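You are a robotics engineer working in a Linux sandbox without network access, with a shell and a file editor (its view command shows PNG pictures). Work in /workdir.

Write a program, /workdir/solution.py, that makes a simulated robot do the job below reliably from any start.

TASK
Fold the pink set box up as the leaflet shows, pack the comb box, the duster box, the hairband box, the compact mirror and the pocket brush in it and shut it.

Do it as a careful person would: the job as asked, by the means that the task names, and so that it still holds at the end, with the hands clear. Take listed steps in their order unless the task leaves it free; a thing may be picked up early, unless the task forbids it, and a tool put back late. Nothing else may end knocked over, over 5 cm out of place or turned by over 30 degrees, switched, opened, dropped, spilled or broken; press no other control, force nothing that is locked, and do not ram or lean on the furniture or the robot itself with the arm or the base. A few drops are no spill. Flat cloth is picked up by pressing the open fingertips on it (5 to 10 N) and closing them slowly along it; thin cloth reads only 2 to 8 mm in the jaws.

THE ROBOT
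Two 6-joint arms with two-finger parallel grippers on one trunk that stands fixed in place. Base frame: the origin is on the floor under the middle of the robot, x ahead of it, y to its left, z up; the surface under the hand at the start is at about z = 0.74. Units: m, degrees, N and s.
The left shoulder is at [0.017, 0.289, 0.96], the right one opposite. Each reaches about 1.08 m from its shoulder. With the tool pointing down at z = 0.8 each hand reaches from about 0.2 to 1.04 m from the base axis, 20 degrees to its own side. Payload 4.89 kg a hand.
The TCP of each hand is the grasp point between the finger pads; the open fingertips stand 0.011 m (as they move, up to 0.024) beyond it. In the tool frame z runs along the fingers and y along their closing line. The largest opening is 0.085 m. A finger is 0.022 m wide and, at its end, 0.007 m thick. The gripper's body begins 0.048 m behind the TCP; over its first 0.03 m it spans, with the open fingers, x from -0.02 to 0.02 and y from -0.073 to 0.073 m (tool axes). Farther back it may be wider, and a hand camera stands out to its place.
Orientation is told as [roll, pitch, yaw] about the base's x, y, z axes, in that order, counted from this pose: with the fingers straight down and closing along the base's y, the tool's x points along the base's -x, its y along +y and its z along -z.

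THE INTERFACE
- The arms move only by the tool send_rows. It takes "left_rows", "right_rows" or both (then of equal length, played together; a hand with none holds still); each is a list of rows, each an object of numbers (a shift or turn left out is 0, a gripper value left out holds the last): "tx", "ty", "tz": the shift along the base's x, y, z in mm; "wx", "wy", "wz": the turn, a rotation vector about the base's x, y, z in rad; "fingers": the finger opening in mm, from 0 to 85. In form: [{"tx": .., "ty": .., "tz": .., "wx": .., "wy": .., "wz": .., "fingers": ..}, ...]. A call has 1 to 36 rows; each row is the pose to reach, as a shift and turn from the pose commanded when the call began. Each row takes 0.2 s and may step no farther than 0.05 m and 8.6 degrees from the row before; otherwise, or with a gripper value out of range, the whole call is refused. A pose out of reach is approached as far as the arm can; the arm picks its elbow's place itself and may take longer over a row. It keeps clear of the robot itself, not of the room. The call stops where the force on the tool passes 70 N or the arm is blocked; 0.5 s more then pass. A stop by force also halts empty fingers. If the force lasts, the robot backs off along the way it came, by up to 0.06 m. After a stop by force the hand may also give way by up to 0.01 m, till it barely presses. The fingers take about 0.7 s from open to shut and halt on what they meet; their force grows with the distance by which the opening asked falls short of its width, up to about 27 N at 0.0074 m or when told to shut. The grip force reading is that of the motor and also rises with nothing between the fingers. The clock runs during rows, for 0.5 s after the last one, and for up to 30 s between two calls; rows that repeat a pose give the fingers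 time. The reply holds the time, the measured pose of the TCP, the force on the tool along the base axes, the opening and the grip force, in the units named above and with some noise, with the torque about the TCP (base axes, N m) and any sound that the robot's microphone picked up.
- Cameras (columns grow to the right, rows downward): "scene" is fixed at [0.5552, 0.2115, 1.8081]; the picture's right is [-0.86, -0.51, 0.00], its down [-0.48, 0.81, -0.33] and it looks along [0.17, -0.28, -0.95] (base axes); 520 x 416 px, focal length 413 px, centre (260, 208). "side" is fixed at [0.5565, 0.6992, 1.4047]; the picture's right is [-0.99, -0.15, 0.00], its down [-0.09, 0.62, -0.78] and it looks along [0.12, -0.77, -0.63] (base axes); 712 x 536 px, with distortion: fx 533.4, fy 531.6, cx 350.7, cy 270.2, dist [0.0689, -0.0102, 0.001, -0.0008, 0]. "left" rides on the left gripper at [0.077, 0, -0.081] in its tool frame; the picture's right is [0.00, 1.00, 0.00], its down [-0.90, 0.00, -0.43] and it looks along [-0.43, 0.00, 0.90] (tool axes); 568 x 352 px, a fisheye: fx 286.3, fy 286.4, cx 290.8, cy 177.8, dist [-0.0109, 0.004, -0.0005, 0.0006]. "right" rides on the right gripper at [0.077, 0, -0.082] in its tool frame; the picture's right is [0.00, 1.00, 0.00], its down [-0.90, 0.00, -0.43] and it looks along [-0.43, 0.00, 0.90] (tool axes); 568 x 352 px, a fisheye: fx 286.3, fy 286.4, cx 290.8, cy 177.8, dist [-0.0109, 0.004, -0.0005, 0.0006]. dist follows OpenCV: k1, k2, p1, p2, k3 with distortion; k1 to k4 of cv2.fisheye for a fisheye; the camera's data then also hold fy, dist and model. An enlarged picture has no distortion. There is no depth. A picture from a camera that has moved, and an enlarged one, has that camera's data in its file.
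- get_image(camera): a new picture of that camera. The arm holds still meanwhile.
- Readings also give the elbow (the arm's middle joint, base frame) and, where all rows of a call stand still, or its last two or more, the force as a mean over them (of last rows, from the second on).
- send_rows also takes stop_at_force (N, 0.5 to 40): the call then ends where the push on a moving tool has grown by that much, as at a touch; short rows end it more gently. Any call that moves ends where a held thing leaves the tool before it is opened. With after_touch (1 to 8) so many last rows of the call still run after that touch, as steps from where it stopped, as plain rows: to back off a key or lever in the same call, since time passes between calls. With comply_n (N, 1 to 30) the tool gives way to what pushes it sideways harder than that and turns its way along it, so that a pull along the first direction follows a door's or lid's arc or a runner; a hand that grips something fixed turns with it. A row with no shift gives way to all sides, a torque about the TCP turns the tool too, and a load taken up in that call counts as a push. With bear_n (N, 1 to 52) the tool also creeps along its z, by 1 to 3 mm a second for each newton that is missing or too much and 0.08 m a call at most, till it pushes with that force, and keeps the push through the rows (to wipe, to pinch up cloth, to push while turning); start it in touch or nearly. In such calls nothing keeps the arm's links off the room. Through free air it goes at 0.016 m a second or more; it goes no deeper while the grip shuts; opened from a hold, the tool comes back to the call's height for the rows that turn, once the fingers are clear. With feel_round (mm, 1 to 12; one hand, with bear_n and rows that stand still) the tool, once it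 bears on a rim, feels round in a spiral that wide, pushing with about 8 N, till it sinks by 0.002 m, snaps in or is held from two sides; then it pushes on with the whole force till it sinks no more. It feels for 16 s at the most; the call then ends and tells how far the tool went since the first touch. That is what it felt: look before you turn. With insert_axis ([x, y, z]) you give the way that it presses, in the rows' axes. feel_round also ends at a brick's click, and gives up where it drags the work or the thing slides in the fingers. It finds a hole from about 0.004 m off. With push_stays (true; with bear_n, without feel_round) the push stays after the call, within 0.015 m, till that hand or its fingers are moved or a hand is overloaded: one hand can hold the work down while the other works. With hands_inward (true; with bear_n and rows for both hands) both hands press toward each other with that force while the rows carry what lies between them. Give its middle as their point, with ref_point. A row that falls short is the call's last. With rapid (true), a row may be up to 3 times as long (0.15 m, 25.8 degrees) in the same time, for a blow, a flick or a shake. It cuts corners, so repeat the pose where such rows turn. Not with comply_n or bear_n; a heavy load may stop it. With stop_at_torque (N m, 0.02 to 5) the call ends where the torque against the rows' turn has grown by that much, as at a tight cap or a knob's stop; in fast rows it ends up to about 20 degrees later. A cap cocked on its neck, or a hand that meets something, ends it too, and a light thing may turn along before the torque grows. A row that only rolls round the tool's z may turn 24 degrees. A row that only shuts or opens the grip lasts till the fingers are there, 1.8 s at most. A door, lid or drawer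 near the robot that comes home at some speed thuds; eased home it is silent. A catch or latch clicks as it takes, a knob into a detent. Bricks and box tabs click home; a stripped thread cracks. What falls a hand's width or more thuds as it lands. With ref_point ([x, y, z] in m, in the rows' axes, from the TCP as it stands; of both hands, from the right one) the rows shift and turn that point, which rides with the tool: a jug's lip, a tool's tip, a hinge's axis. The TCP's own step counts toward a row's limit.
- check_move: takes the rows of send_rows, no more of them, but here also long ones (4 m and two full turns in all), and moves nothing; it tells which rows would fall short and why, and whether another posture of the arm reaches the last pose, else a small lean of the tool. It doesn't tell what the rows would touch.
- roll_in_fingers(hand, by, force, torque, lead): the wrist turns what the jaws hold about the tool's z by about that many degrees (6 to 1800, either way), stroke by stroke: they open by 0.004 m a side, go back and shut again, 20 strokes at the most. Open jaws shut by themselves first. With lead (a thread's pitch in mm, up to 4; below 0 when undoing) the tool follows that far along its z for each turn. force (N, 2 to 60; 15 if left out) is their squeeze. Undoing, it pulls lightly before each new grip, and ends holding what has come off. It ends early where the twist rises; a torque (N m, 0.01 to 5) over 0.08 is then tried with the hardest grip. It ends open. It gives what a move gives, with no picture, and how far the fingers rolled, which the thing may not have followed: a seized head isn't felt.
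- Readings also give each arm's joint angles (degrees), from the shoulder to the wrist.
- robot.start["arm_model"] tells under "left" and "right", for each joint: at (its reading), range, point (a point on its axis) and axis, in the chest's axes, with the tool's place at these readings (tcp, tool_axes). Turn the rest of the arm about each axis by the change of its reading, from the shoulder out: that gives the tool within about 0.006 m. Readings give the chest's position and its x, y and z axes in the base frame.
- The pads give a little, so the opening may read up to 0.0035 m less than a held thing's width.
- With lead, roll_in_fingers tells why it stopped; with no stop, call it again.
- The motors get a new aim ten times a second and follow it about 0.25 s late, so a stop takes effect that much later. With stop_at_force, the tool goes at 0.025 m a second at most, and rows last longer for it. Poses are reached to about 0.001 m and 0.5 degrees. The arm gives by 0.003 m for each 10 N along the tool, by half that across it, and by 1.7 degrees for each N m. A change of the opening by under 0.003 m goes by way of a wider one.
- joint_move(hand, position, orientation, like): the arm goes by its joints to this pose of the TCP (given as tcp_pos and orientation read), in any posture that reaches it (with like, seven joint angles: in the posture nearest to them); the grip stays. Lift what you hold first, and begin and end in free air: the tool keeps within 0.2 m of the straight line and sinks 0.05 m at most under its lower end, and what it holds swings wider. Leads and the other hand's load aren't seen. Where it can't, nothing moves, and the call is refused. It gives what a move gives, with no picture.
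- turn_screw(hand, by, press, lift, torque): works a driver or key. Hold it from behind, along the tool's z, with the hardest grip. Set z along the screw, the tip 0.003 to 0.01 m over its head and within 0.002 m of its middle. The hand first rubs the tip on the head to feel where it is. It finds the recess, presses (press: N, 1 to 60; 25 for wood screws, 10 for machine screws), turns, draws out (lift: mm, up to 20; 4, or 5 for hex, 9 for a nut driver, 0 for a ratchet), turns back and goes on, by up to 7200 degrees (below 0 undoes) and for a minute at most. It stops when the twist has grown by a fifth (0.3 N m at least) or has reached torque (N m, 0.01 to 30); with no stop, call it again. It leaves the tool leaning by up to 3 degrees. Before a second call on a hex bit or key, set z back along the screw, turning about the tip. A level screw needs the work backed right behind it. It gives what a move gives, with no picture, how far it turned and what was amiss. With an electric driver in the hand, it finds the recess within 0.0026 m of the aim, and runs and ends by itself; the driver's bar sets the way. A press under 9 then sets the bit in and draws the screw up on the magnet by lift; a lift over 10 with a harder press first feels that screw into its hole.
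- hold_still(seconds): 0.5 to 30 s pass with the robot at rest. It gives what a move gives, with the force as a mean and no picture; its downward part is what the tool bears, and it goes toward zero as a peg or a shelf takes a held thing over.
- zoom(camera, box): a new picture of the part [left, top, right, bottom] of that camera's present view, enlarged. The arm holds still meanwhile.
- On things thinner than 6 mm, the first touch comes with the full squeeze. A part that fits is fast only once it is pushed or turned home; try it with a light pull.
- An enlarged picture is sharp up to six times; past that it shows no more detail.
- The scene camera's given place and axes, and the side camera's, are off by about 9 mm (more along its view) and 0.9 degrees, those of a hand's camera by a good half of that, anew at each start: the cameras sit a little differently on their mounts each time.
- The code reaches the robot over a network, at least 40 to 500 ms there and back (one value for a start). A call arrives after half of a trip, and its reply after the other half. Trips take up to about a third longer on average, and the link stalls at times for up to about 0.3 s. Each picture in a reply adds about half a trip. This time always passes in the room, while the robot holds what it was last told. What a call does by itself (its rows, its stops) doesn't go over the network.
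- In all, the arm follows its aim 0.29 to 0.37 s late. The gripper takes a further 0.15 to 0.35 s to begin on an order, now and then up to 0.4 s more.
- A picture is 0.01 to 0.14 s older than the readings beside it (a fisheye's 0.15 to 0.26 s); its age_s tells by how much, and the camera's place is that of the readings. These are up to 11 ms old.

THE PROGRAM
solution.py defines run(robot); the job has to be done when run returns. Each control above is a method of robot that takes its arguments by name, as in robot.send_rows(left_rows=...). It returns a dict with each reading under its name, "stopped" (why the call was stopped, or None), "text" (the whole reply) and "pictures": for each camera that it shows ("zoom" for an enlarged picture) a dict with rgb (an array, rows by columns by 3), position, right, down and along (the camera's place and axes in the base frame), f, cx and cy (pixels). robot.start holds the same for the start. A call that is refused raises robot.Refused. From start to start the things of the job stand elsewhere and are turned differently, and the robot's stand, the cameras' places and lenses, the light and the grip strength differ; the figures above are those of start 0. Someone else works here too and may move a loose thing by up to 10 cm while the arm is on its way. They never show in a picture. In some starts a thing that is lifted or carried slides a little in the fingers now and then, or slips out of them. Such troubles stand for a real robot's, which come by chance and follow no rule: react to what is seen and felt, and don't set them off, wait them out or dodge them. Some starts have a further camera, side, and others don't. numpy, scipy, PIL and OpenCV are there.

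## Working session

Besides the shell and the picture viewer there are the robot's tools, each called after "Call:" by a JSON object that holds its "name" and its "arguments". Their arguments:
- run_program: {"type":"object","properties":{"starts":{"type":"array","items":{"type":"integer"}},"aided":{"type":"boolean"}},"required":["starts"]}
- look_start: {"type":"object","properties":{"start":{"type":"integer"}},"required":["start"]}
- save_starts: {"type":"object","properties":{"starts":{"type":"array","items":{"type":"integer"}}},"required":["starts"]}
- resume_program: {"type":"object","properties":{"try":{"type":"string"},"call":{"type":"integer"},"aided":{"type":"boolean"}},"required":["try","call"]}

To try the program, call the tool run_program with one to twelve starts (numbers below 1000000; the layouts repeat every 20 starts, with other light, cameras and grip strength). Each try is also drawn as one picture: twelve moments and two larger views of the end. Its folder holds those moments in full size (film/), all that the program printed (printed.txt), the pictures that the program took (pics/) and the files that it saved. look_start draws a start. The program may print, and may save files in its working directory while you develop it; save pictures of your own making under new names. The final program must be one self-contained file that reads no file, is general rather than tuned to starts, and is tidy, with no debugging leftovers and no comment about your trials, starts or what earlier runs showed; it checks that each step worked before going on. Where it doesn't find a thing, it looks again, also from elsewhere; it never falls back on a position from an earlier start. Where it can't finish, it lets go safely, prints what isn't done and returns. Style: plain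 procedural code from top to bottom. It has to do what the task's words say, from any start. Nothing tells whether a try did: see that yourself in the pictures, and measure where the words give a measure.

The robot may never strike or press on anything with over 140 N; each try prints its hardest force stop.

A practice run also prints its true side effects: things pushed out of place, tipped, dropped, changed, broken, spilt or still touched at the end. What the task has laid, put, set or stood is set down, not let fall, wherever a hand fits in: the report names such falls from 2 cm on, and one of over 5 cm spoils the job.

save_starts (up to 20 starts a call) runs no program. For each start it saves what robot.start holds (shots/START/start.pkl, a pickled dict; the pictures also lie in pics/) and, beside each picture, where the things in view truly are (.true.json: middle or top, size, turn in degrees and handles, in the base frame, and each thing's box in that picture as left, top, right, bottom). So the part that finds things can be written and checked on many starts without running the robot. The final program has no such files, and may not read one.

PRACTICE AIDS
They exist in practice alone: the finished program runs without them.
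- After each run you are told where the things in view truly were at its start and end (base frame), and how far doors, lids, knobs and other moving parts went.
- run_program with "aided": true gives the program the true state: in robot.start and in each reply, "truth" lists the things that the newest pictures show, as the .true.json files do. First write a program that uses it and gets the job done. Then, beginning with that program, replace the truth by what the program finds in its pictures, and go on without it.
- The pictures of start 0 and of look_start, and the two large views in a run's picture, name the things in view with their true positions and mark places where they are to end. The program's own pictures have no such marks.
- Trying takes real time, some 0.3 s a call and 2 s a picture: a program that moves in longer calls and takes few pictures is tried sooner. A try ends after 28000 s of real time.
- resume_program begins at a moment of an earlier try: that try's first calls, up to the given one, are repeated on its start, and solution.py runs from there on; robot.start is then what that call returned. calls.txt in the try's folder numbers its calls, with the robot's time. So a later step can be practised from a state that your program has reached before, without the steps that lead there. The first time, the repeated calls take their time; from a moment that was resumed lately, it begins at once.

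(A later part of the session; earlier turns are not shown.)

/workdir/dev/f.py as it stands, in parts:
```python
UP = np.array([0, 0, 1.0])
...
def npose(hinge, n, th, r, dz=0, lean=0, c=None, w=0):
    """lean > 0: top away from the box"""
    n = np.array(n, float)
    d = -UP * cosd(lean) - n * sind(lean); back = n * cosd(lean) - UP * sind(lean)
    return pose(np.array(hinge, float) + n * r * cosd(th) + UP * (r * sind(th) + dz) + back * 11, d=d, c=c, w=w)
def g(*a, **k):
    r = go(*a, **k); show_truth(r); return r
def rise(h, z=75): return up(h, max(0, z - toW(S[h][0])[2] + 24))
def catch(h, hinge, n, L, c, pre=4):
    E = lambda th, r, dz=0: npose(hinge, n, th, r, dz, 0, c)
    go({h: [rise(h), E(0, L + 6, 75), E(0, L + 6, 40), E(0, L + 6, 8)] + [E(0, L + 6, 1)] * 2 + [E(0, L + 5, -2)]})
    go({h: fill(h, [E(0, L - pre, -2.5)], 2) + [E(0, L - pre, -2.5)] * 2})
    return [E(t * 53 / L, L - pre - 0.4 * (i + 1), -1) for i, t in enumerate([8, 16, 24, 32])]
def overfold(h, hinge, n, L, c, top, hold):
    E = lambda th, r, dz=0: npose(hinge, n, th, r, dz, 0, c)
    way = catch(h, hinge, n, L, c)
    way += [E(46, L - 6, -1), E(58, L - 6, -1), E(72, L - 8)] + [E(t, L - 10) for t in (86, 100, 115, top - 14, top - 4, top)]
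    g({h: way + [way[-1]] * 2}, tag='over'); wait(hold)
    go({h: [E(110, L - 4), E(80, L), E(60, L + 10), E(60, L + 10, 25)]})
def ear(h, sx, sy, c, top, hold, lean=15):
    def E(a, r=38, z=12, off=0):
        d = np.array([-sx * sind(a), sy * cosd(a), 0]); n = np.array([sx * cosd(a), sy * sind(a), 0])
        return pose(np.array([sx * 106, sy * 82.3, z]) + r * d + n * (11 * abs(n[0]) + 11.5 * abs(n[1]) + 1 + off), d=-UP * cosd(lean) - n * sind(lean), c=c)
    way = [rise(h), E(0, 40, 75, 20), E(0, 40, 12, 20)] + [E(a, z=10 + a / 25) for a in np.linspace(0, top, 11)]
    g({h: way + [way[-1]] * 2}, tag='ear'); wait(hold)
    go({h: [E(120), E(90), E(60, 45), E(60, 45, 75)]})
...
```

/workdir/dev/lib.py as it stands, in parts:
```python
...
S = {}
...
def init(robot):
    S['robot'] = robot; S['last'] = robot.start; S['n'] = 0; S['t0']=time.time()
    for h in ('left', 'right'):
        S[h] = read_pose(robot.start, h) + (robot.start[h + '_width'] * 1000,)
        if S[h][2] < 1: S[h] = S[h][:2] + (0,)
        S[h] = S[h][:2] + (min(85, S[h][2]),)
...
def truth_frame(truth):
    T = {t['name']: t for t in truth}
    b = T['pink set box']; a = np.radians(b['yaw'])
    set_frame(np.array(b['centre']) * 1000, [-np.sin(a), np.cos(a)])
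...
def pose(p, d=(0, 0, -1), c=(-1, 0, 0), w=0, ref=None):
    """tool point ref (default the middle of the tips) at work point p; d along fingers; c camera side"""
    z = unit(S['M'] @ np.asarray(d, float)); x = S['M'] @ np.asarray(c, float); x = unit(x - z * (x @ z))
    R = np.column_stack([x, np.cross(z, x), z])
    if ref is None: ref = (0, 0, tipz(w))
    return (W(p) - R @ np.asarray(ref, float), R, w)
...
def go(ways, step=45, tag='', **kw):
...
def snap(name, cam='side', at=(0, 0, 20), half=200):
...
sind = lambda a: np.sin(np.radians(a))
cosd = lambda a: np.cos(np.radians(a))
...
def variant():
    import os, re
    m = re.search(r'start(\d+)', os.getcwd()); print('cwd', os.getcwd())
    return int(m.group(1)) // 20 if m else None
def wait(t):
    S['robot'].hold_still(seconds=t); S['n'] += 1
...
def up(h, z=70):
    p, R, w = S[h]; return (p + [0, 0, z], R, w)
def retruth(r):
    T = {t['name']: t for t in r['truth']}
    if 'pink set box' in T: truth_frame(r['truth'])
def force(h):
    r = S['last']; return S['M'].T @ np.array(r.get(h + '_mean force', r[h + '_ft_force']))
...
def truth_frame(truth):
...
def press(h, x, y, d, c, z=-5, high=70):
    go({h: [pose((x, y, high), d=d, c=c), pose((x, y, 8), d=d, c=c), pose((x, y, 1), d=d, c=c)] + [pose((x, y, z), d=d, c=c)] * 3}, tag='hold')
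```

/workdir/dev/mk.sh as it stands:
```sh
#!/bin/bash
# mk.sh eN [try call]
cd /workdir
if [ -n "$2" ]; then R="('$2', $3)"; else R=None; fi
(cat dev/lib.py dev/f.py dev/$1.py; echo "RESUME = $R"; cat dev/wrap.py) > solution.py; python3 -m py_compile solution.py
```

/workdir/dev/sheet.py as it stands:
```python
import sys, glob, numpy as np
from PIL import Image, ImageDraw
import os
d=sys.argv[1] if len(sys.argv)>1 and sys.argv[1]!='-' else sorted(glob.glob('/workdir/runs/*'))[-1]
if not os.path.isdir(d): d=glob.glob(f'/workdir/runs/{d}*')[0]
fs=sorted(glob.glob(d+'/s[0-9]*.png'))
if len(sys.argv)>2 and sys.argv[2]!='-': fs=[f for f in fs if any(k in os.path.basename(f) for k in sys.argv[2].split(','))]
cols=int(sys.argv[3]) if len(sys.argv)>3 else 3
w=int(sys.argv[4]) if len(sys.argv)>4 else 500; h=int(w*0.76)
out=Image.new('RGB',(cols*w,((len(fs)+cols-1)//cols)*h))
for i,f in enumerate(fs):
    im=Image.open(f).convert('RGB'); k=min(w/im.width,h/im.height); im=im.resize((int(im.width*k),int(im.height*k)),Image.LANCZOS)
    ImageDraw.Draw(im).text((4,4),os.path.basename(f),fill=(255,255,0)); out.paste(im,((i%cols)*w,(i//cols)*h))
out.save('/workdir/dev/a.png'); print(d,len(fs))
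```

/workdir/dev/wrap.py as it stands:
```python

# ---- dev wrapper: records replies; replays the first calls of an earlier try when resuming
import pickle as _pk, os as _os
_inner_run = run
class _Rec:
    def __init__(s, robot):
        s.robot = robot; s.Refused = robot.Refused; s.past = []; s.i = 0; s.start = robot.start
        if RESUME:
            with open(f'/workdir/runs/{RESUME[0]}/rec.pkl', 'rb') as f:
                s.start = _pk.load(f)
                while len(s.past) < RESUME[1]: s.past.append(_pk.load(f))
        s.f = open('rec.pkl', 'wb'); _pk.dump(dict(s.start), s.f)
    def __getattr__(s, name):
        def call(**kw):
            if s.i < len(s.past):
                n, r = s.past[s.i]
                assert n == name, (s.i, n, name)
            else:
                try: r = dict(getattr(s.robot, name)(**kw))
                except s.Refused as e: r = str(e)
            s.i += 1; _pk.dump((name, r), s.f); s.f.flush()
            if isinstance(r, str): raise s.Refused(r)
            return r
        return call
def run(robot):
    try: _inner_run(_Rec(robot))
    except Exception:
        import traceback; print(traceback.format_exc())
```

```bash
cd /workdir; tail -22 runs/020_start51/log.txt | cut -c1-330; python3 dev/sheet.py 020_start51 down,pushed,flap,lidtop,end 3 560
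```

```text
[64] snap flap
    truth: box=[-0. -0.  1.] yaw=162.0 tilt=0 lid flap=97.5 left back ear=85.3 right back ear=84.5 left lid wing=97.8 right lid wing=97.0 left side=75.2 right side=75.2 
[65] t=152.8 rt=370  l err=[ 0.5 -0.  -4. ] 0.4deg w=0.0 Fl=[-0.8  0.7 -0.4] Fr=[-0.1 -0.3  0.5] stops so far: 2, the hardest at 84 N
[66] t=155.8 rt=375 hold l err=[-0.5 -0.5  9.3] 0.3deg w=0.0 Fl=[-6.8  2.5 22.7] Fr=[-0.  -0.2  0.3] stops so far: 2, the hardest at 84 N
[67] t=158.0 rt=380  r err=[1.4 0.3 1.9] 0.4deg w=0.0 Fl=[-5.9  2.9 24. ] Fr=[-1.9  5.1 15.5] stops so far: 2, the hardest at 84 N
[68] t=160.2 rt=386  r err=[1.7 3.4 2.3] 0.7deg w=0.0 Fl=[-5.6  2.2 23.1] Fr=[ 0.3 14.5 12.9] stops so far: 2, the hardest at 84 N
[69] t=162.4 rt=394 lid r err=[1.7 4.  1.2] 1.0deg w=0.0 Fl=[-5.1 -2.7 22.8] Fr=[-1.7 19.7  8.3] stops so far: 2, the hardest at 84 N
    truth: box=[ 1. -2.  1.] yaw=162.0 tilt=0 lid flap=107.6 front wall=50.6 inner wall=72.8 wall top=15.1 right front ear=81.7 left front ear=81.6 lid=24.0 right side=75.2 left side=75.2 
[70] t=164.2 rt=399 lid arc r err=[ 0.5 -0.4 -1.8] 0.3deg w=0.0 Fl=[-5.4 -2.7 23.3] Fr=[0.9 1.6 0.8] stops so far: 2, the hardest at 84 N
    truth: box=[ 1. -2.  1.] yaw=162.0 tilt=0 lid flap=98.5 front wall=50.6 inner wall=72.8 wall top=15.1 right front ear=81.7 left front ear=81.6 lid=52.7 right side=75.2 left side=75.2 
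[71] t=165.8 rt=404 lid arc r err=[-0.4 -1.  -2.4] 0.2deg w=0.0 Fl=[-5.2 -1.4 23. ] Fr=[0.1 0.4 0.2] stops so far: 2, the hardest at 84 N
    truth: box=[ 1. -2.  1.] yaw=162.0 tilt=0 lid flap=98.3 front wall=50.6 inner wall=72.8 wall top=15.1 right front ear=81.7 left front ear=81.6 lid=81.5 right side=75.2 left side=75.2 
[72] t=168.0 rt=409 lid top r err=[ 1.6 -0.3 -1.7] 0.3deg w=0.0 Fl=[-5.4 -2.  23.8] Fr=[-0.1 -0.6  0. ] stops so far: 2, the hardest at 84 N
    truth: box=[ 1. -2.  1.] yaw=162.0 tilt=0 front wall=50.6 inner wall=72.8 wall top=15.1 right front ear=81.7 left front ear=81.6 right side=75.2 left side=75.2 right back ear=84.5 left back ear=85.2 
[73] snap lidtop
    truth: box=[ 1. -2.  1.] yaw=162.0 tilt=0 front wall=50.6 inner wall=72.8 wall top=15.1 right front ear=81.7 left front ear=81.6 right side=75.2 left side=75.2 right back ear=84.5 left back ear=85.2 
[75] t=173.3 rt=425  r err=[ 0.  -0.  -2.7] 0.4deg w=0.0 Fl=[-4.2 -2.3 22.9] Fr=[ 1.1 -0.5  0.1] stops so far: 2, the hardest at 84 N
[76] t=174.7 rt=427  l err=[-1.5 -0.9 -2.4] 0.1deg w=0.0 Fl=[-0.3 -0.9  0.1] Fr=[-0.1 -0.1  0.5] stops so far: 2, the hardest at 84 N
[77] snap end
    truth: box=[ 1. -2.  1.] yaw=162.0 tilt=0 inner wall=72.8 wall top=15.1 front wall=50.6 right front ear=81.7 left front ear=81.6 lid flap=97.7 right side=75.2 left side=75.2 right back ear=84.5 
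[78] snap end
    truth: box=[ 1. -2.  1.] yaw=162.0 tilt=0 inner wall=72.8 wall top=15.1 front wall=50.6 right front ear=81.7 left front ear=81.6 lid flap=97.7 right side=75.2 left side=75.2 right back ear=84.5 
/workdir/runs/020_start51 6
```

View /workdir/dev/a.png

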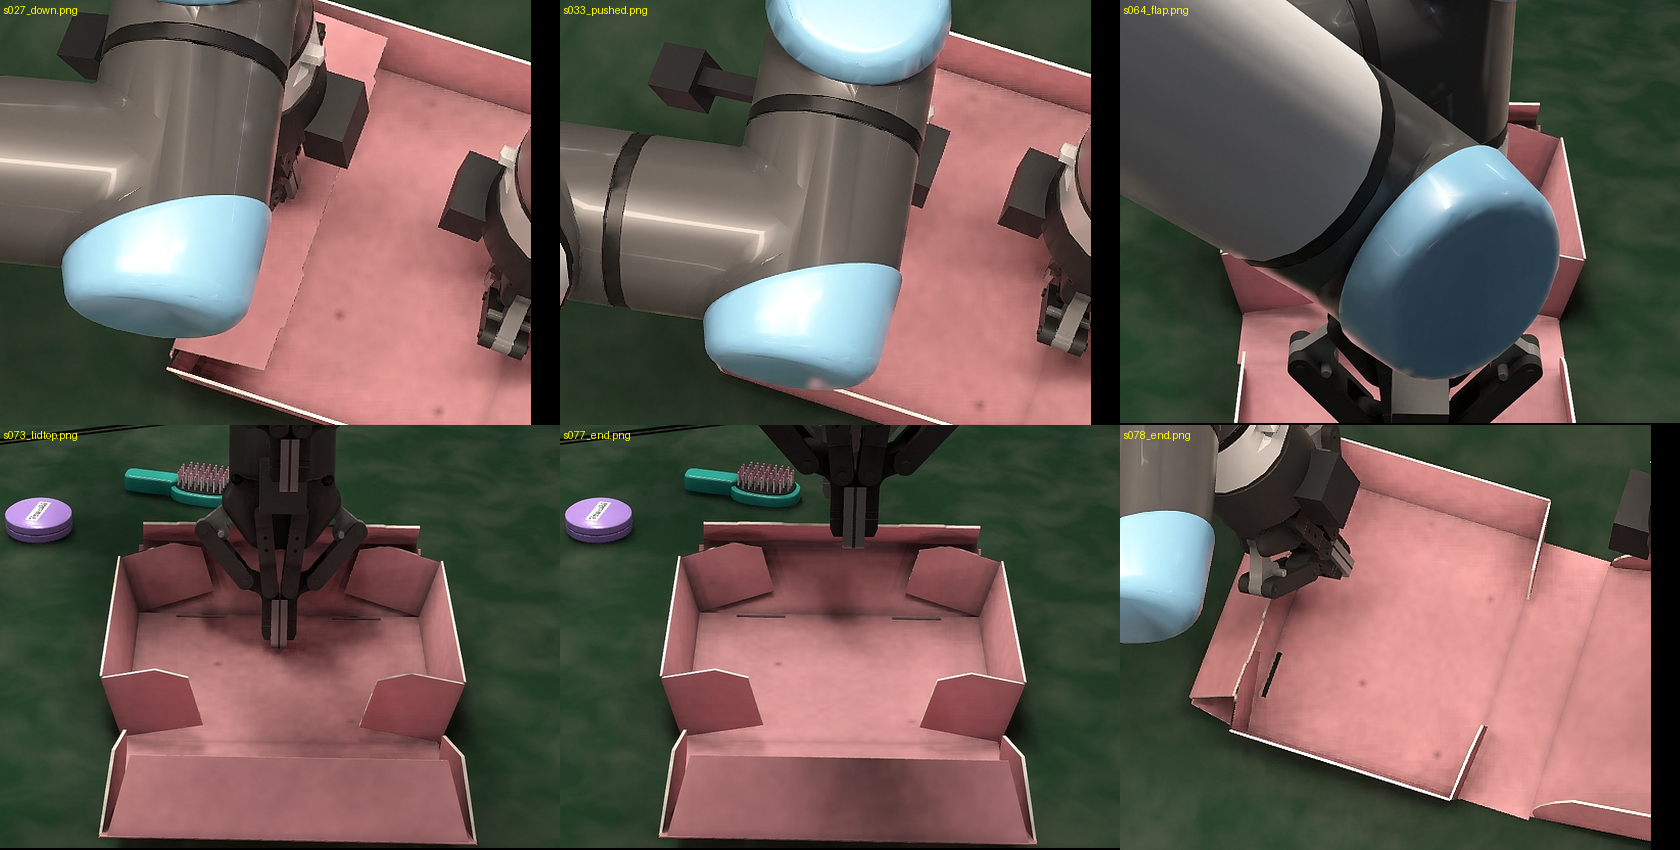

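```bash
cd /workdir; python3 - <<'EOF'
s=open('dev/f.py').read()
a=s.index('def ear'); 
s=s[:a]+'''def ear(h, sx, sy, c, top, hold, lean=15, z0=7, dz=0):
    def E(a, r=38, z=z0, off=0):
        d = np.array([-sx * sind(a), sy * cosd(a), 0]); n = np.array([sx * cosd(a), sy * sind(a), 0])
        return pose(np.array([sx * 106, sy * 82.3, z]) + r * d + n * (11 * abs(n[0]) + 11.5 * abs(n[1]) + 1 + off), d=-UP * cosd(lean) - n * sind(lean), c=c)
    way = [rise(h), E(0, 40, 75, 15), E(0, 40, 30, 15), E(0, 40, z0, 15)] + [E(a, z=z0 + dz * min(a, 100) / 100) for a in np.linspace(0, top, 11)]
    g({h: way + [way[-1]] * 2}, tag='ear'); wait(hold)
    go({h: [E(120, z=z0 + dz), E(90, z=z0 + dz), E(60, 45, z0 + dz), E(60, 45, 75)]})
def nudge(h, sx, y):
    Q = lambda x, z: pose((sx * (x + 11), y, z), c=cN)
    g({h: [rise(h), Q(125, 75), Q(125, 35), Q(112, 35), Q(106, 35), Q(104.5, 35), Q(104.5, 35), Q(104.5, 35)]}, tag='nudge')
    go({h: [Q(125, 35), Q(125, 75)]})
def front_up(F, v):
    hinge, n = (0, -139, 0), (0, -1, 0)
    E = lambda th, r, dz=0: npose(hinge, n, th, r, dz, 0, cF)
    A = lambda psi, rho: npose((0, -84.6, 0), n, psi, rho, 0, 0, cF)
    al = [86, 86, 86, 86][v]; rho = 81
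    way = catch(F, hinge, n, 53, cF) + [E(44, 47.5, -1), E(56, 47.5, -1), E(68, 47.5, -1), E(68, 47.5, -1 - (88 - rho))]
    g({F: way + [A(p, rho) for p in np.linspace(35, al + 26, 8)]}, tag='arc')
    H = (0, -84.6 - 56.7 * cosd(al), 56.7 * sind(al)); e = rho - 41
    T = lambda t: npose(H, n, t, e, 0, 0, cF)
    g({F: [T(t) for t in (155, 168, 178)]}, tag='top')
    Q = lambda y, z, lean=0: npose((0, y, z), (0, 1, 0), 0, 0, 0, lean, cF)
    for way in ([Q(-69, 51), Q(-68, 45)], [Q(-67, 39), Q(-66, 34)], [Q(-67, 27, 3), Q(-71, 22, 6)], [Q(-75, 20, 10)] * 2, [Q(-78, 20, 10)] * 2, [Q(-80, 20, 10)] * 2, [Q(-82, 20, 10)] * 2):
        r = g({F: way}, tag='down')
        if r['stopped'] or abs(force(F)).max() > 35: break
    snap('pushed', 'scene', (0, -60, 30), 150)
    g({F: [Q(-70, 20, 10), Q(-40, 25, 5), Q(-40, 80, 0)]}, tag='off')
def lidpt(al, be, e): return np.array([0, 84.6 + 52.1 * cosd(al) + e * cosd(al + be), 52.1 * sind(al) + e * sind(al + be)])
def LP(al, be, e, lean, off=0.85):
    T = al + be
    return npose(lidpt(al, be, e) + off * np.array([0, sind(T), -cosd(T)]), (0, 1, 0), 0, 0, 0, lean, cB)
def lid_up(B, v):
    hinge, n = (0, 136.7, 0), (0, 1, 0)
    way = catch(B, hinge, n, 162.8, cB, pre=3)
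    E = lambda th, r, lean, s=0: npose(np.array(hinge) + s * np.array([0, -sind(lean), -cosd(lean)]), n, th, r, -1, lean, cB)
    g({B: way + [E(12, 158, 8), E(14, 158.5, 16), E(16, 159, 24, 2), E(18, 160, 32, 5), E(20, 161, 40, 10), E(22, 162, 45, 16), E(25, 162, 45, 25)]}, tag='lid')
    P = lambda psi, rho, lean: npose((0, 84.6, 0), n, psi, rho, 0, lean, cB)
    g({B: [P(p, 187, 45) for p in (22, 28, 34, 40)]}, tag='lid arc'); snap('lid', 'scene', (0, 120, 50), 200)
    g({B: [P(p, 186, 45 - (p - 40) * 0.4) for p in (48, 56, 64, 72, 80, 88, 96, 103)]}, tag='lid arc'); snap('lid', 'scene', (0, 120, 50), 200)
def close(F, B, v):
    go({F: [up(F, 20), pose((0, -50, 70), d=(0, 0.3, -1), c=cF), pose((0, -110, 70), d=dF, c=cF), pose((0, -110, 20), d=dF, c=cF), pose((0, -98, 20), d=(0, 0.05, -1), c=cF)]})
    al = [84, 85, 87, 88][v]; e = 137
    for T in (125, 145, 158, 165, 170, 175, 179, 181):
        a = al if T < 170 else al + (90 - al) * min(1, (T - 165) / 12)
        r = g({B: [LP(a, T - a, e, 8)]}, step=12, tag=f'close {T}')
        if T in (158, 170, 181): snap('close', 'side', (0, 0, 40), 170)
        if r['stopped'] or abs(force(B)).max() > 25: break
    wait(6)
    go({B: [up(B, 10), up(B, 150)], F: [pose((0, -130, 20), c=cF), pose((0, -180, 150), c=cF)]}, step=25)
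    snap('end', 'side', (0, 0, 40), 170); wait(5); snap('end', 'scene', (0, 0, 40), 170)
'''
open('dev/f.py','w').write(s)
EOF
cat > dev/e17.py <<'EOF'
def run(robot):
    init(robot); truth_frame(robot.start['truth']); v = variant() % 4
    F, B = S['F'], S['B']
    go({F: [pose((120, -60, 75), c=cN)], B: [pose((0, 70, 75), d=dB, c=cB)]})
    press(B, 0, 70, dB, cB)
    sd = [(153, 6), (157, 6), (161, 6), (157, 6)][v]
    overfold(F, (106, -60, 0), (1, 0, 0), 52.3, cN, *sd)
    retruth(snap('sideA'))
    overfold(F, (-106, -60, 0), (-1, 0, 0), 52.3, cN, *sd)
    retruth(snap('sideB'))
    k = [dict(z0=7, dz=0), dict(z0=6, dz=6), dict(z0=6, dz=12), dict(z0=6, dz=6)][v]
    ear(F, -1, -1, cN, 163, 2, **k); ear(F, 1, -1, cN, 163, 2, **k); retruth(snap('ears'))
    if v == 3: nudge(F, 1, -60); nudge(F, -1, -60); snap('nudged')
    front_up(F, v); retruth(snap('frontup', 'scene'))
    d3 = (0, 0.2, -1)
    go({B: [up(B), pose((-100, 150, 100), c=cN)], F: [pose((0, -45, 90), d=d3, c=cF)]})
    press(F, 0, -45, d3, cF)
    ear(B, -1, 1, cN, 163, 2, **k); ear(B, 1, 1, cN, 163, 2, **k); retruth(snap('backears'))
    go({B: [rise(B), pose((150, 260, 90), c=cN)], F: [rise(F, 90)]})
    press(F, 0, 150, dF, cF, high=90)
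    wg = [153, 158, 165, 170][v]
    overfold(B, (102.5, 260, 0), (1, 0, 0), 45.5, cN, wg, 3); retruth(snap('wingA'))
    overfold(B, (-102.5, 260, 0), (-1, 0, 0), 45.5, cN, wg, 3); retruth(snap('wingB'))
    overfold(B, (0, 298.6, 0), (0, 1, 0), 45.4, cB, wg, 3); retruth(snap('flap'))
    go({F: [rise(F, 90)]})
    press(F, 0, -45, d3, cF, high=90)
    lid_up(B, v)
    close(F, B, v)
EOF
dev/mk.sh e17
```

```text
(no output)
```

Call:
{"name": "run_program", "arguments": {"starts": [11,31,51,71], "aided": true}}

```text
start 11: the program ran to its end; ended at 210 s after 90 calls; force stops 0; side effects: travel box flap is still touched; travel box lid is still touched; picture: runs/021_start11/film.png
truly, at the start (base frame, m): pink set box middle [0.679, 0.159, 0.741], turned 162.0 degrees; comb box middle [0.719, -0.364, 0.748], turned 169.0 degrees; pink set box inside top [0.679, 0.158, 0.742], turned 162.0 degrees; duster box middle [0.506, -0.296, 0.753], turned 103.0 degrees; hairband box middle [0.805, -0.23, 0.751], turned -42.0 degrees; compact mirror middle [0.568, 0.443, 0.748], turned 58.0 degrees; pocket brush middle [0.7, 0.472, 0.752], turned -32.0 degrees; pink set box inner wall middle [0.732, 0.318, 0.741], turned to -0.0 degrees (shut 90.0, open 0.0); pink set box wall top middle [0.723, 0.291, 0.741], turned to -0.0 degrees (shut 90.0, open 0.0); pink set box right front ear middle [0.59, 0.307, 0.741], turned to -0.0 degrees (shut 90.0, open 0.0); pink set box lid flap middle [0.578, -0.145, 0.741], turned to 0.0 degrees (shut 90.0, open 0.0); pink set box front wall middle [0.714, 0.264, 0.741], turned to -0.0 degrees (shut 90.0, open 0.0); pink set box lid middle [0.61, -0.047, 0.741], turned to 0.0 degrees (shut 90.0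, open 0.0); pink set box right lid wing middle [0.492, -0.012, 0.741], turned to 0.0 degrees (shut 90.0, open 0.0); pink set box left front ear middle [0.84, 0.223, 0.741], turned to -0.0 degrees (shut 90.0, open 0.0); pink set box left lid wing middle [0.726, -0.09, 0.741], turned to 0.0 degrees (shut 90.0, open 0.0)
truly, at the end (base frame, m): pink set box middle [0.729, 0.292, 0.798], turned 161.0 degrees; comb box middle [0.719, -0.364, 0.748], turned 169.0 degrees; pink set box inside top [0.729, 0.292, 0.799], turned 161.0 degrees; duster box middle [0.506, -0.296, 0.753], turned 103.0 degrees; hairband box middle [0.805, -0.23, 0.751], turned -42.0 degrees; compact mirror middle [0.568, 0.443, 0.748], turned 58.0 degrees; pocket brush middle [0.704, 0.484, 0.752], turned -18.0 degrees; pink set box lid middle [0.7, 0.208, 0.983], turned to 15.2 degrees (shut 90.0, open 0.0); pink set box lid flap middle [0.702, 0.213, 1.046], turned to 148.7 degrees (shut 90.0, open 0.0); pink set box back wall middle [0.705, 0.224, 0.878], turned to 28.2 degrees (shut 90.0, open 0.0); pink set box left lid wing middle [0.804, 0.194, 0.989], turned to 90.2 degrees (shut 90.0, open 0.0); pink set box right lid wing middle [0.609, 0.26, 0.989], turned to 88.1 degrees (shut 90.0, open 0.0); pink set box left back ear middle [0.792, 0.225, 0.874], turned to 89.1 degrees (shut 90.0, open 0.0); pink set box right back ear middle [0.638, 0.278, 0.874], turned to 90.2 degrees (shut 90.0, open 0.0); pink set box left side middle [0.837, 0.274, 0.817], turned to 84.2 degrees (shut 90.0, open 0.0); pink set box right side middle [0.631, 0.344, 0.817], turned to 83.0 degrees (shut 90.0, open 0.0)
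truly, parts that move: pink set box inner wall turns from 90 (shut) to 0 (open) degrees: -0 at the start, -0 to 124 on the way, 70.9 at the end; pink set box wall top turns from 90 (shut) to 0 (open) degrees: -0 at the start, -0 to 56.4 on the way, 29.1 at the end; pink set box right front ear turns from 90 (shut) to 0 (open) degrees: -0 at the start, -24.7 to 159.6 on the way, 88.5 at the end; pink set box lid flap turns from 90 (shut) to 0 (open) degrees: 0 at the start, -0.1 to 152.7 on the way, 148.7 at the end; pink set box front wall turns from 90 (shut) to 0 (open) degrees: -0 at the start, -0 to 90.6 on the way, 40.4 at the end; pink set box lid turns from 90 (shut) to 0 (open) degrees: 0 at the start, -0.3 to 52.1 on the way, 15.2 at the end; pink set box right lid wing turns from 90 (shut) to 0 (open) degrees: 0 at the start, 0 to 153.1 on the way, 88.1 at the end; pink set box left front ear turns from 90 (shut) to 0 (open) degrees: -0 at the start, -27.7 to 160.3 on the way, 88.6 at the end

start 31: the program ran to its end; ended at 202 s after 90 calls; force stops 5, the hardest at 75 N; side effects: none; picture: runs/021_start31/film.png
truly, at the start (base frame, m): pink set box middle [0.679, 0.159, 0.741], turned 162.0 degrees; comb box middle [0.719, -0.364, 0.748], turned 169.0 degrees; pink set box inside top [0.679, 0.158, 0.742], turned 162.0 degrees; duster box middle [0.506, -0.296, 0.753], turned 103.0 degrees; hairband box middle [0.805, -0.23, 0.751], turned -42.0 degrees; compact mirror middle [0.568, 0.443, 0.748], turned 58.0 degrees; pocket brush middle [0.7, 0.472, 0.752], turned -32.0 degrees; pink set box lid flap middle [0.578, -0.145, 0.741], turned to 0.0 degrees (shut 90.0, open 0.0); pink set box inner wall middle [0.732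, 0.318, 0.741], turned to -0.0 degrees (shut 90.0, open 0.0); pink set box left lid wing middle [0.726, -0.09, 0.741], turned to 0.0 degrees (shut 90.0, open 0.0); pink set box wall top middle [0.723, 0.291, 0.741], turned to -0.0 degrees (shut 90.0, open 0.0); pink set box lid middle [0.61, -0.047, 0.741], turned to 0.0 degrees (shut 90.0, open 0.0); pink set box front wall middle [0.714, 0.264, 0.741], turned to -0.0 degrees (shut 90.0, open 0.0); pink set box right front ear middle [0.59, 0.307, 0.741], turned to -0.0 degrees (shut 90.0, open 0.0); pink set box right side middle [0.554, 0.201, 0.741], turned to 0.0 degrees (shut 90.0, open 0.0); pink set box right lid wing middle [0.492, -0.012, 0.741], turned to 0.0 degrees (shut 90.0, open 0.0)
truly, at the end (base frame, m): pink set box middle [0.666, 0.209, 0.741], turned 155.0 degrees; comb box middle [0.719, -0.364, 0.748], turned 169.0 degrees; pink set box inside top [0.665, 0.208, 0.742], turned 155.0 degrees; duster box middle [0.506, -0.296, 0.753], turned 103.0 degrees; hairband box middle [0.805, -0.23, 0.751], turned -42.0 degrees; compact mirror middle [0.568, 0.443, 0.748], turned 58.0 degrees; pocket brush middle [0.7, 0.472, 0.752], turned -32.0 degrees; pink set box inner wall middle [0.737, 0.36, 0.742], turned to 0.6 degrees (shut 90.0, open 0.0); pink set box wall top middle [0.725, 0.335, 0.741], turned to 0.5 degrees (shut 90.0, open 0.0); pink set box front wall middle [0.713, 0.309, 0.741], turned to 0.1 degrees (shut 90.0, open 0.0); pink set box right front ear middle [0.625, 0.321, 0.773], turned to 87.7 degrees (shut 90.0, open 0.0); pink set box left front ear middle [0.815, 0.261, 0.767], turned to -11.7 degrees (shut 90.0, open 0.0); pink set box left side middle [0.762, 0.164, 0.767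], turned to 89.1 degrees (shut 90.0, open 0.0); pink set box right side middle [0.564, 0.257, 0.766], turned to 75.5 degrees (shut 90.0, open 0.0); pink set box right back ear middle [0.529, 0.155, 0.769], turned to 25.1 degrees (shut 90.0, open 0.0); pink set box back wall middle [0.618, 0.109, 0.741], turned to 0.0 degrees (shut 90.0, open 0.0)
truly, parts that move: pink set box lid flap turns from 90 (shut) to 0 (open) degrees: 0 at the start, 0 to 160.2 on the way, 92.9 at the end; pink set box inner wall turns from 90 (shut) to 0 (open) degrees: -0 at the start, -0 to 1 on the way, 0.6 at the end; pink set box left lid wing turns from 90 (shut) to 0 (open) degrees: 0 at the start, 0 to 159.1 on the way, 91.7 at the end; pink set box wall top turns from 90 (shut) to 0 (open) degrees: -0 at the start, -0 to 0.9 on the way, 0.5 at the end; pink set box lid turns from 90 (shut) to 0 (open) degrees: 0 at the start, -0.4 to 33.3 on the way, 33.2 at the end; pink set box front wall turns from 90 (shut) to 0 (open) degrees: -0 at the start, -0.1 to 0.8 on the way, 0.1 at the end; pink set box right front ear turns from 90 (shut) to 0 (open) degrees: -0 at the start, -50.9 to 155.6 on the way, 87.7 at the end; pink set box right side turns from 90 (shut) to 0 (open) degrees: 0 at the start, 0 to 155.3 on the way, 75.5 at the end

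start 51: the program ran to its end; ended at 196 s after 90 calls; force stops 4, the hardest at 80 N; side effects: none; picture: runs/021_start51/film.png
truly, at the start (base frame, m): pink set box middle [0.679, 0.159, 0.741], turned 162.0 degrees; comb box middle [0.719, -0.364, 0.748], turned 169.0 degrees; pink set box inside top [0.679, 0.158, 0.742], turned 162.0 degrees; duster box middle [0.506, -0.296, 0.753], turned 103.0 degrees; hairband box middle [0.805, -0.23, 0.751], turned -42.0 degrees; compact mirror middle [0.568, 0.443, 0.748], turned 58.0 degrees; pocket brush middle [0.7, 0.472, 0.752], turned -32.0 degrees; pink set box right front ear middle [0.59, 0.307, 0.741], turned to -0.0 degrees (shut 90.0, open 0.0); pink set box inner wall middle [0.732, 0.318, 0.741], turned to -0.0 degrees (shut 90.0, open 0.0); pink set box wall top middle [0.723, 0.291, 0.741], turned to -0.0 degrees (shut 90.0, open 0.0); pink set box front wall middle [0.714, 0.264, 0.741], turned to -0.0 degrees (shut 90.0, open 0.0); pink set box lid flap middle [0.578, -0.145, 0.741], turned to 0.0 degrees (shut 90.0, open 0.0); pink set box right side middle [0.554, 0.201, 0.741], turned to 0.0 degrees (shut 90.0, open 0.0); pink set box left lid wing middle [0.726, -0.09, 0.741], turned to 0.0 degrees (shut 90.0, open 0.0); pink set box lid middle [0.61, -0.047, 0.741], turned to 0.0 degrees (shut 90.0, open 0.0); pink set box left front ear middle [0.84, 0.223, 0.741], turned to -0.0 degrees (shut 90.0, open 0.0)
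truly, at the end (base frame, m): pink set box middle [0.717, 0.191, 0.741], turned 152.0 degrees; comb box middle [0.719, -0.364, 0.748], turned 169.0 degrees; pink set box inside top [0.716, 0.19, 0.742], turned 152.0 degrees; duster box middle [0.506, -0.296, 0.753], turned 103.0 degrees; hairband box middle [0.805, -0.23, 0.751], turned -42.0 degrees; compact mirror middle [0.568, 0.443, 0.748], turned 58.0 degrees; pocket brush middle [0.7, 0.472, 0.752], turned -32.0 degrees; pink set box inner wall middle [0.795, 0.338, 0.741], turned to 0.1 degrees (shut 90.0, open 0.0); pink set box wall top middle [0.782, 0.314, 0.741], turned to 0.1 degrees (shut 90.0, open 0.0); pink set box front wall middle [0.769, 0.289, 0.741], turned to 0.2 degrees (shut 90.0, open 0.0); pink set box right front ear middle [0.669, 0.341, 0.767], turned to -16.6 degrees (shut 90.0, open 0.0); pink set box left front ear middle [0.872, 0.232, 0.766], turned to -19.1 degrees (shut 90.0, open 0.0); pink set box right side middle [0.625, 0.24, 0.767], turned to 93.8 degrees (shut 90.0, open 0.0); pink set box left side middle [0.812, 0.14, 0.767], turned to 86.1 degrees (shut 90.0, open 0.0); pink set box left back ear middle [0.756, 0.046, 0.767], turned to 10.2 degrees (shut 90.0, open 0.0); pink set box right back ear middle [0.569, 0.146, 0.767], turned to -10.0 degrees (shut 90.0, open 0.0)
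truly, parts that move: pink set box right front ear turns from 90 (shut) to 0 (open) degrees: -0 at the start, -70.9 to -0 on the way, -16.6 at the end; pink set box inner wall turns from 90 (shut) to 0 (open) degrees: -0 at the start, -0 to 0.7 on the way, 0.1 at the end; pink set box wall top turns from 90 (shut) to 0 (open) degrees: -0 at the start, -0 to 0.6 on the way, 0.1 at the end; pink set box front wall turns from 90 (shut) to 0 (open) degrees: -0 at the start, -0 to 0.5 on the way, 0.2 at the end; pink set box lid flap turns from 90 (shut) to 0 (open) degrees: 0 at the start, -0.1 to 161.9 on the way, 93.4 at the end; pink set box right side turns from 90 (shut) to 0 (open) degrees: 0 at the start, 0 to 160.8 on the way, 93.8 at the end; pink set box left lid wing turns from 90 (shut) to 0 (open) degrees: 0 at the start, 0 to 163 on the way, 94.1 at the end; pink set box lid turns from 90 (shut) to 0 (open) degrees: 0 at the start, -0.2 to 1 on the way, 1 at the end

start 71: the program ran to its end; ended at 206 s after 86 calls; force stops 3, the hardest at 92 N; side effects: none; picture: runs/021_start71/film.png
truly, at the start (base frame, m): pink set box middle [0.679, 0.159, 0.741], turned 162.0 degrees; comb box middle [0.719, -0.364, 0.748], turned 169.0 degrees; pink set box inside top [0.679, 0.158, 0.742], turned 162.0 degrees; duster box middle [0.506, -0.296, 0.753], turned 103.0 degrees; hairband box middle [0.805, -0.23, 0.751], turned -42.0 degrees; compact mirror middle [0.568, 0.443, 0.748], turned 58.0 degrees; pocket brush middle [0.7, 0.472, 0.752], turned -32.0 degrees; pink set box lid flap middle [0.578, -0.145, 0.741], turned to 0.0 degrees (shut 90.0, open 0.0); pink set box left lid wing middle [0.726, -0.09, 0.741], turned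 to 0.0 degrees (shut 90.0, open 0.0); pink set box lid middle [0.61, -0.047, 0.741], turned to 0.0 degrees (shut 90.0, open 0.0); pink set box right front ear middle [0.59, 0.307, 0.741], turned to -0.0 degrees (shut 90.0, open 0.0); pink set box wall top middle [0.723, 0.291, 0.741], turned to -0.0 degrees (shut 90.0, open 0.0); pink set box inner wall middle [0.732, 0.318, 0.741], turned to -0.0 degrees (shut 90.0, open 0.0); pink set box front wall middle [0.714, 0.264, 0.741], turned to -0.0 degrees (shut 90.0, open 0.0); pink set box right side middle [0.554, 0.201, 0.741], turned to 0.0 degrees (shut 90.0, open 0.0); pink set box left back ear middle [0.769, 0.013, 0.741], turned to 0.0 degrees (shut 90.0, open 0.0)
truly, at the end (base frame, m): pink set box middle [0.745, 0.186, 0.741], turned 153.0 degrees; comb box middle [0.719, -0.364, 0.748], turned 169.0 degrees; pink set box inside top [0.744, 0.185, 0.742], turned 153.0 degrees; duster box middle [0.506, -0.296, 0.753], turned 103.0 degrees; hairband box middle [0.805, -0.23, 0.751], turned -42.0 degrees; compact mirror middle [0.568, 0.443, 0.748], turned 58.0 degrees; pocket brush middle [0.7, 0.472, 0.752], turned -32.0 degrees; pink set box wall top middle [0.809, 0.309, 0.741], turned to -0.1 degrees (shut 90.0, open 0.0); pink set box inner wall middle [0.821, 0.334, 0.741], turned to 0.0 degrees (shut 90.0, open 0.0); pink set box front wall middle [0.796, 0.284, 0.741], turned to 0.1 degrees (shut 90.0, open 0.0); pink set box lid flap middle [0.664, 0.031, 0.932], turned to 100.8 degrees (shut 90.0, open 0.0); pink set box right front ear middle [0.692, 0.338, 0.765], turned to -6.8 degrees (shut 90.0, open 0.0); pink set box left front ear middle [0.902, 0.228, 0.765], turned to -18.6 degrees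 (shut 90.0, open 0.0); pink set box lid middle [0.674, 0.05, 0.855], turned to -0.9 degrees (shut 90.0, open 0.0); pink set box right lid wing middle [0.593, 0.109, 0.869], turned to 99.8 degrees (shut 90.0, open 0.0); pink set box right side middle [0.644, 0.238, 0.766], turned to 73.0 degrees (shut 90.0, open 0.0)
truly, parts that move: pink set box lid flap turns from 90 (shut) to 0 (open) degrees: 0 at the start, 0 to 172 on the way, 100.8 at the end; pink set box left lid wing turns from 90 (shut) to 0 (open) degrees: 0 at the start, 0 to 172 on the way, 99.8 at the end; pink set box lid turns from 90 (shut) to 0 (open) degrees: 0 at the start, -14.5 to 13.8 on the way, -0.9 at the end; pink set box right front ear turns from 90 (shut) to 0 (open) degrees: -0 at the start, -49.7 to -0 on the way, -6.8 at the end; pink set box wall top turns from 90 (shut) to 0 (open) degrees: -0 at the start, -0.2 to -0 on the way, -0.1 at the end; pink set box inner wall turns from 90 (shut) to 0 (open) degrees: -0 at the start, -0 to 0.6 on the way, 0 at the end; pink set box front wall turns from 90 (shut) to 0 (open) degrees: -0 at the start, -0 to 0.3 on the way, 0.1 at the end; pink set box right side turns from 90 (shut) to 0 (open) degrees: 0 at the start, 0 to 155 on the way, 73 at the end
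```

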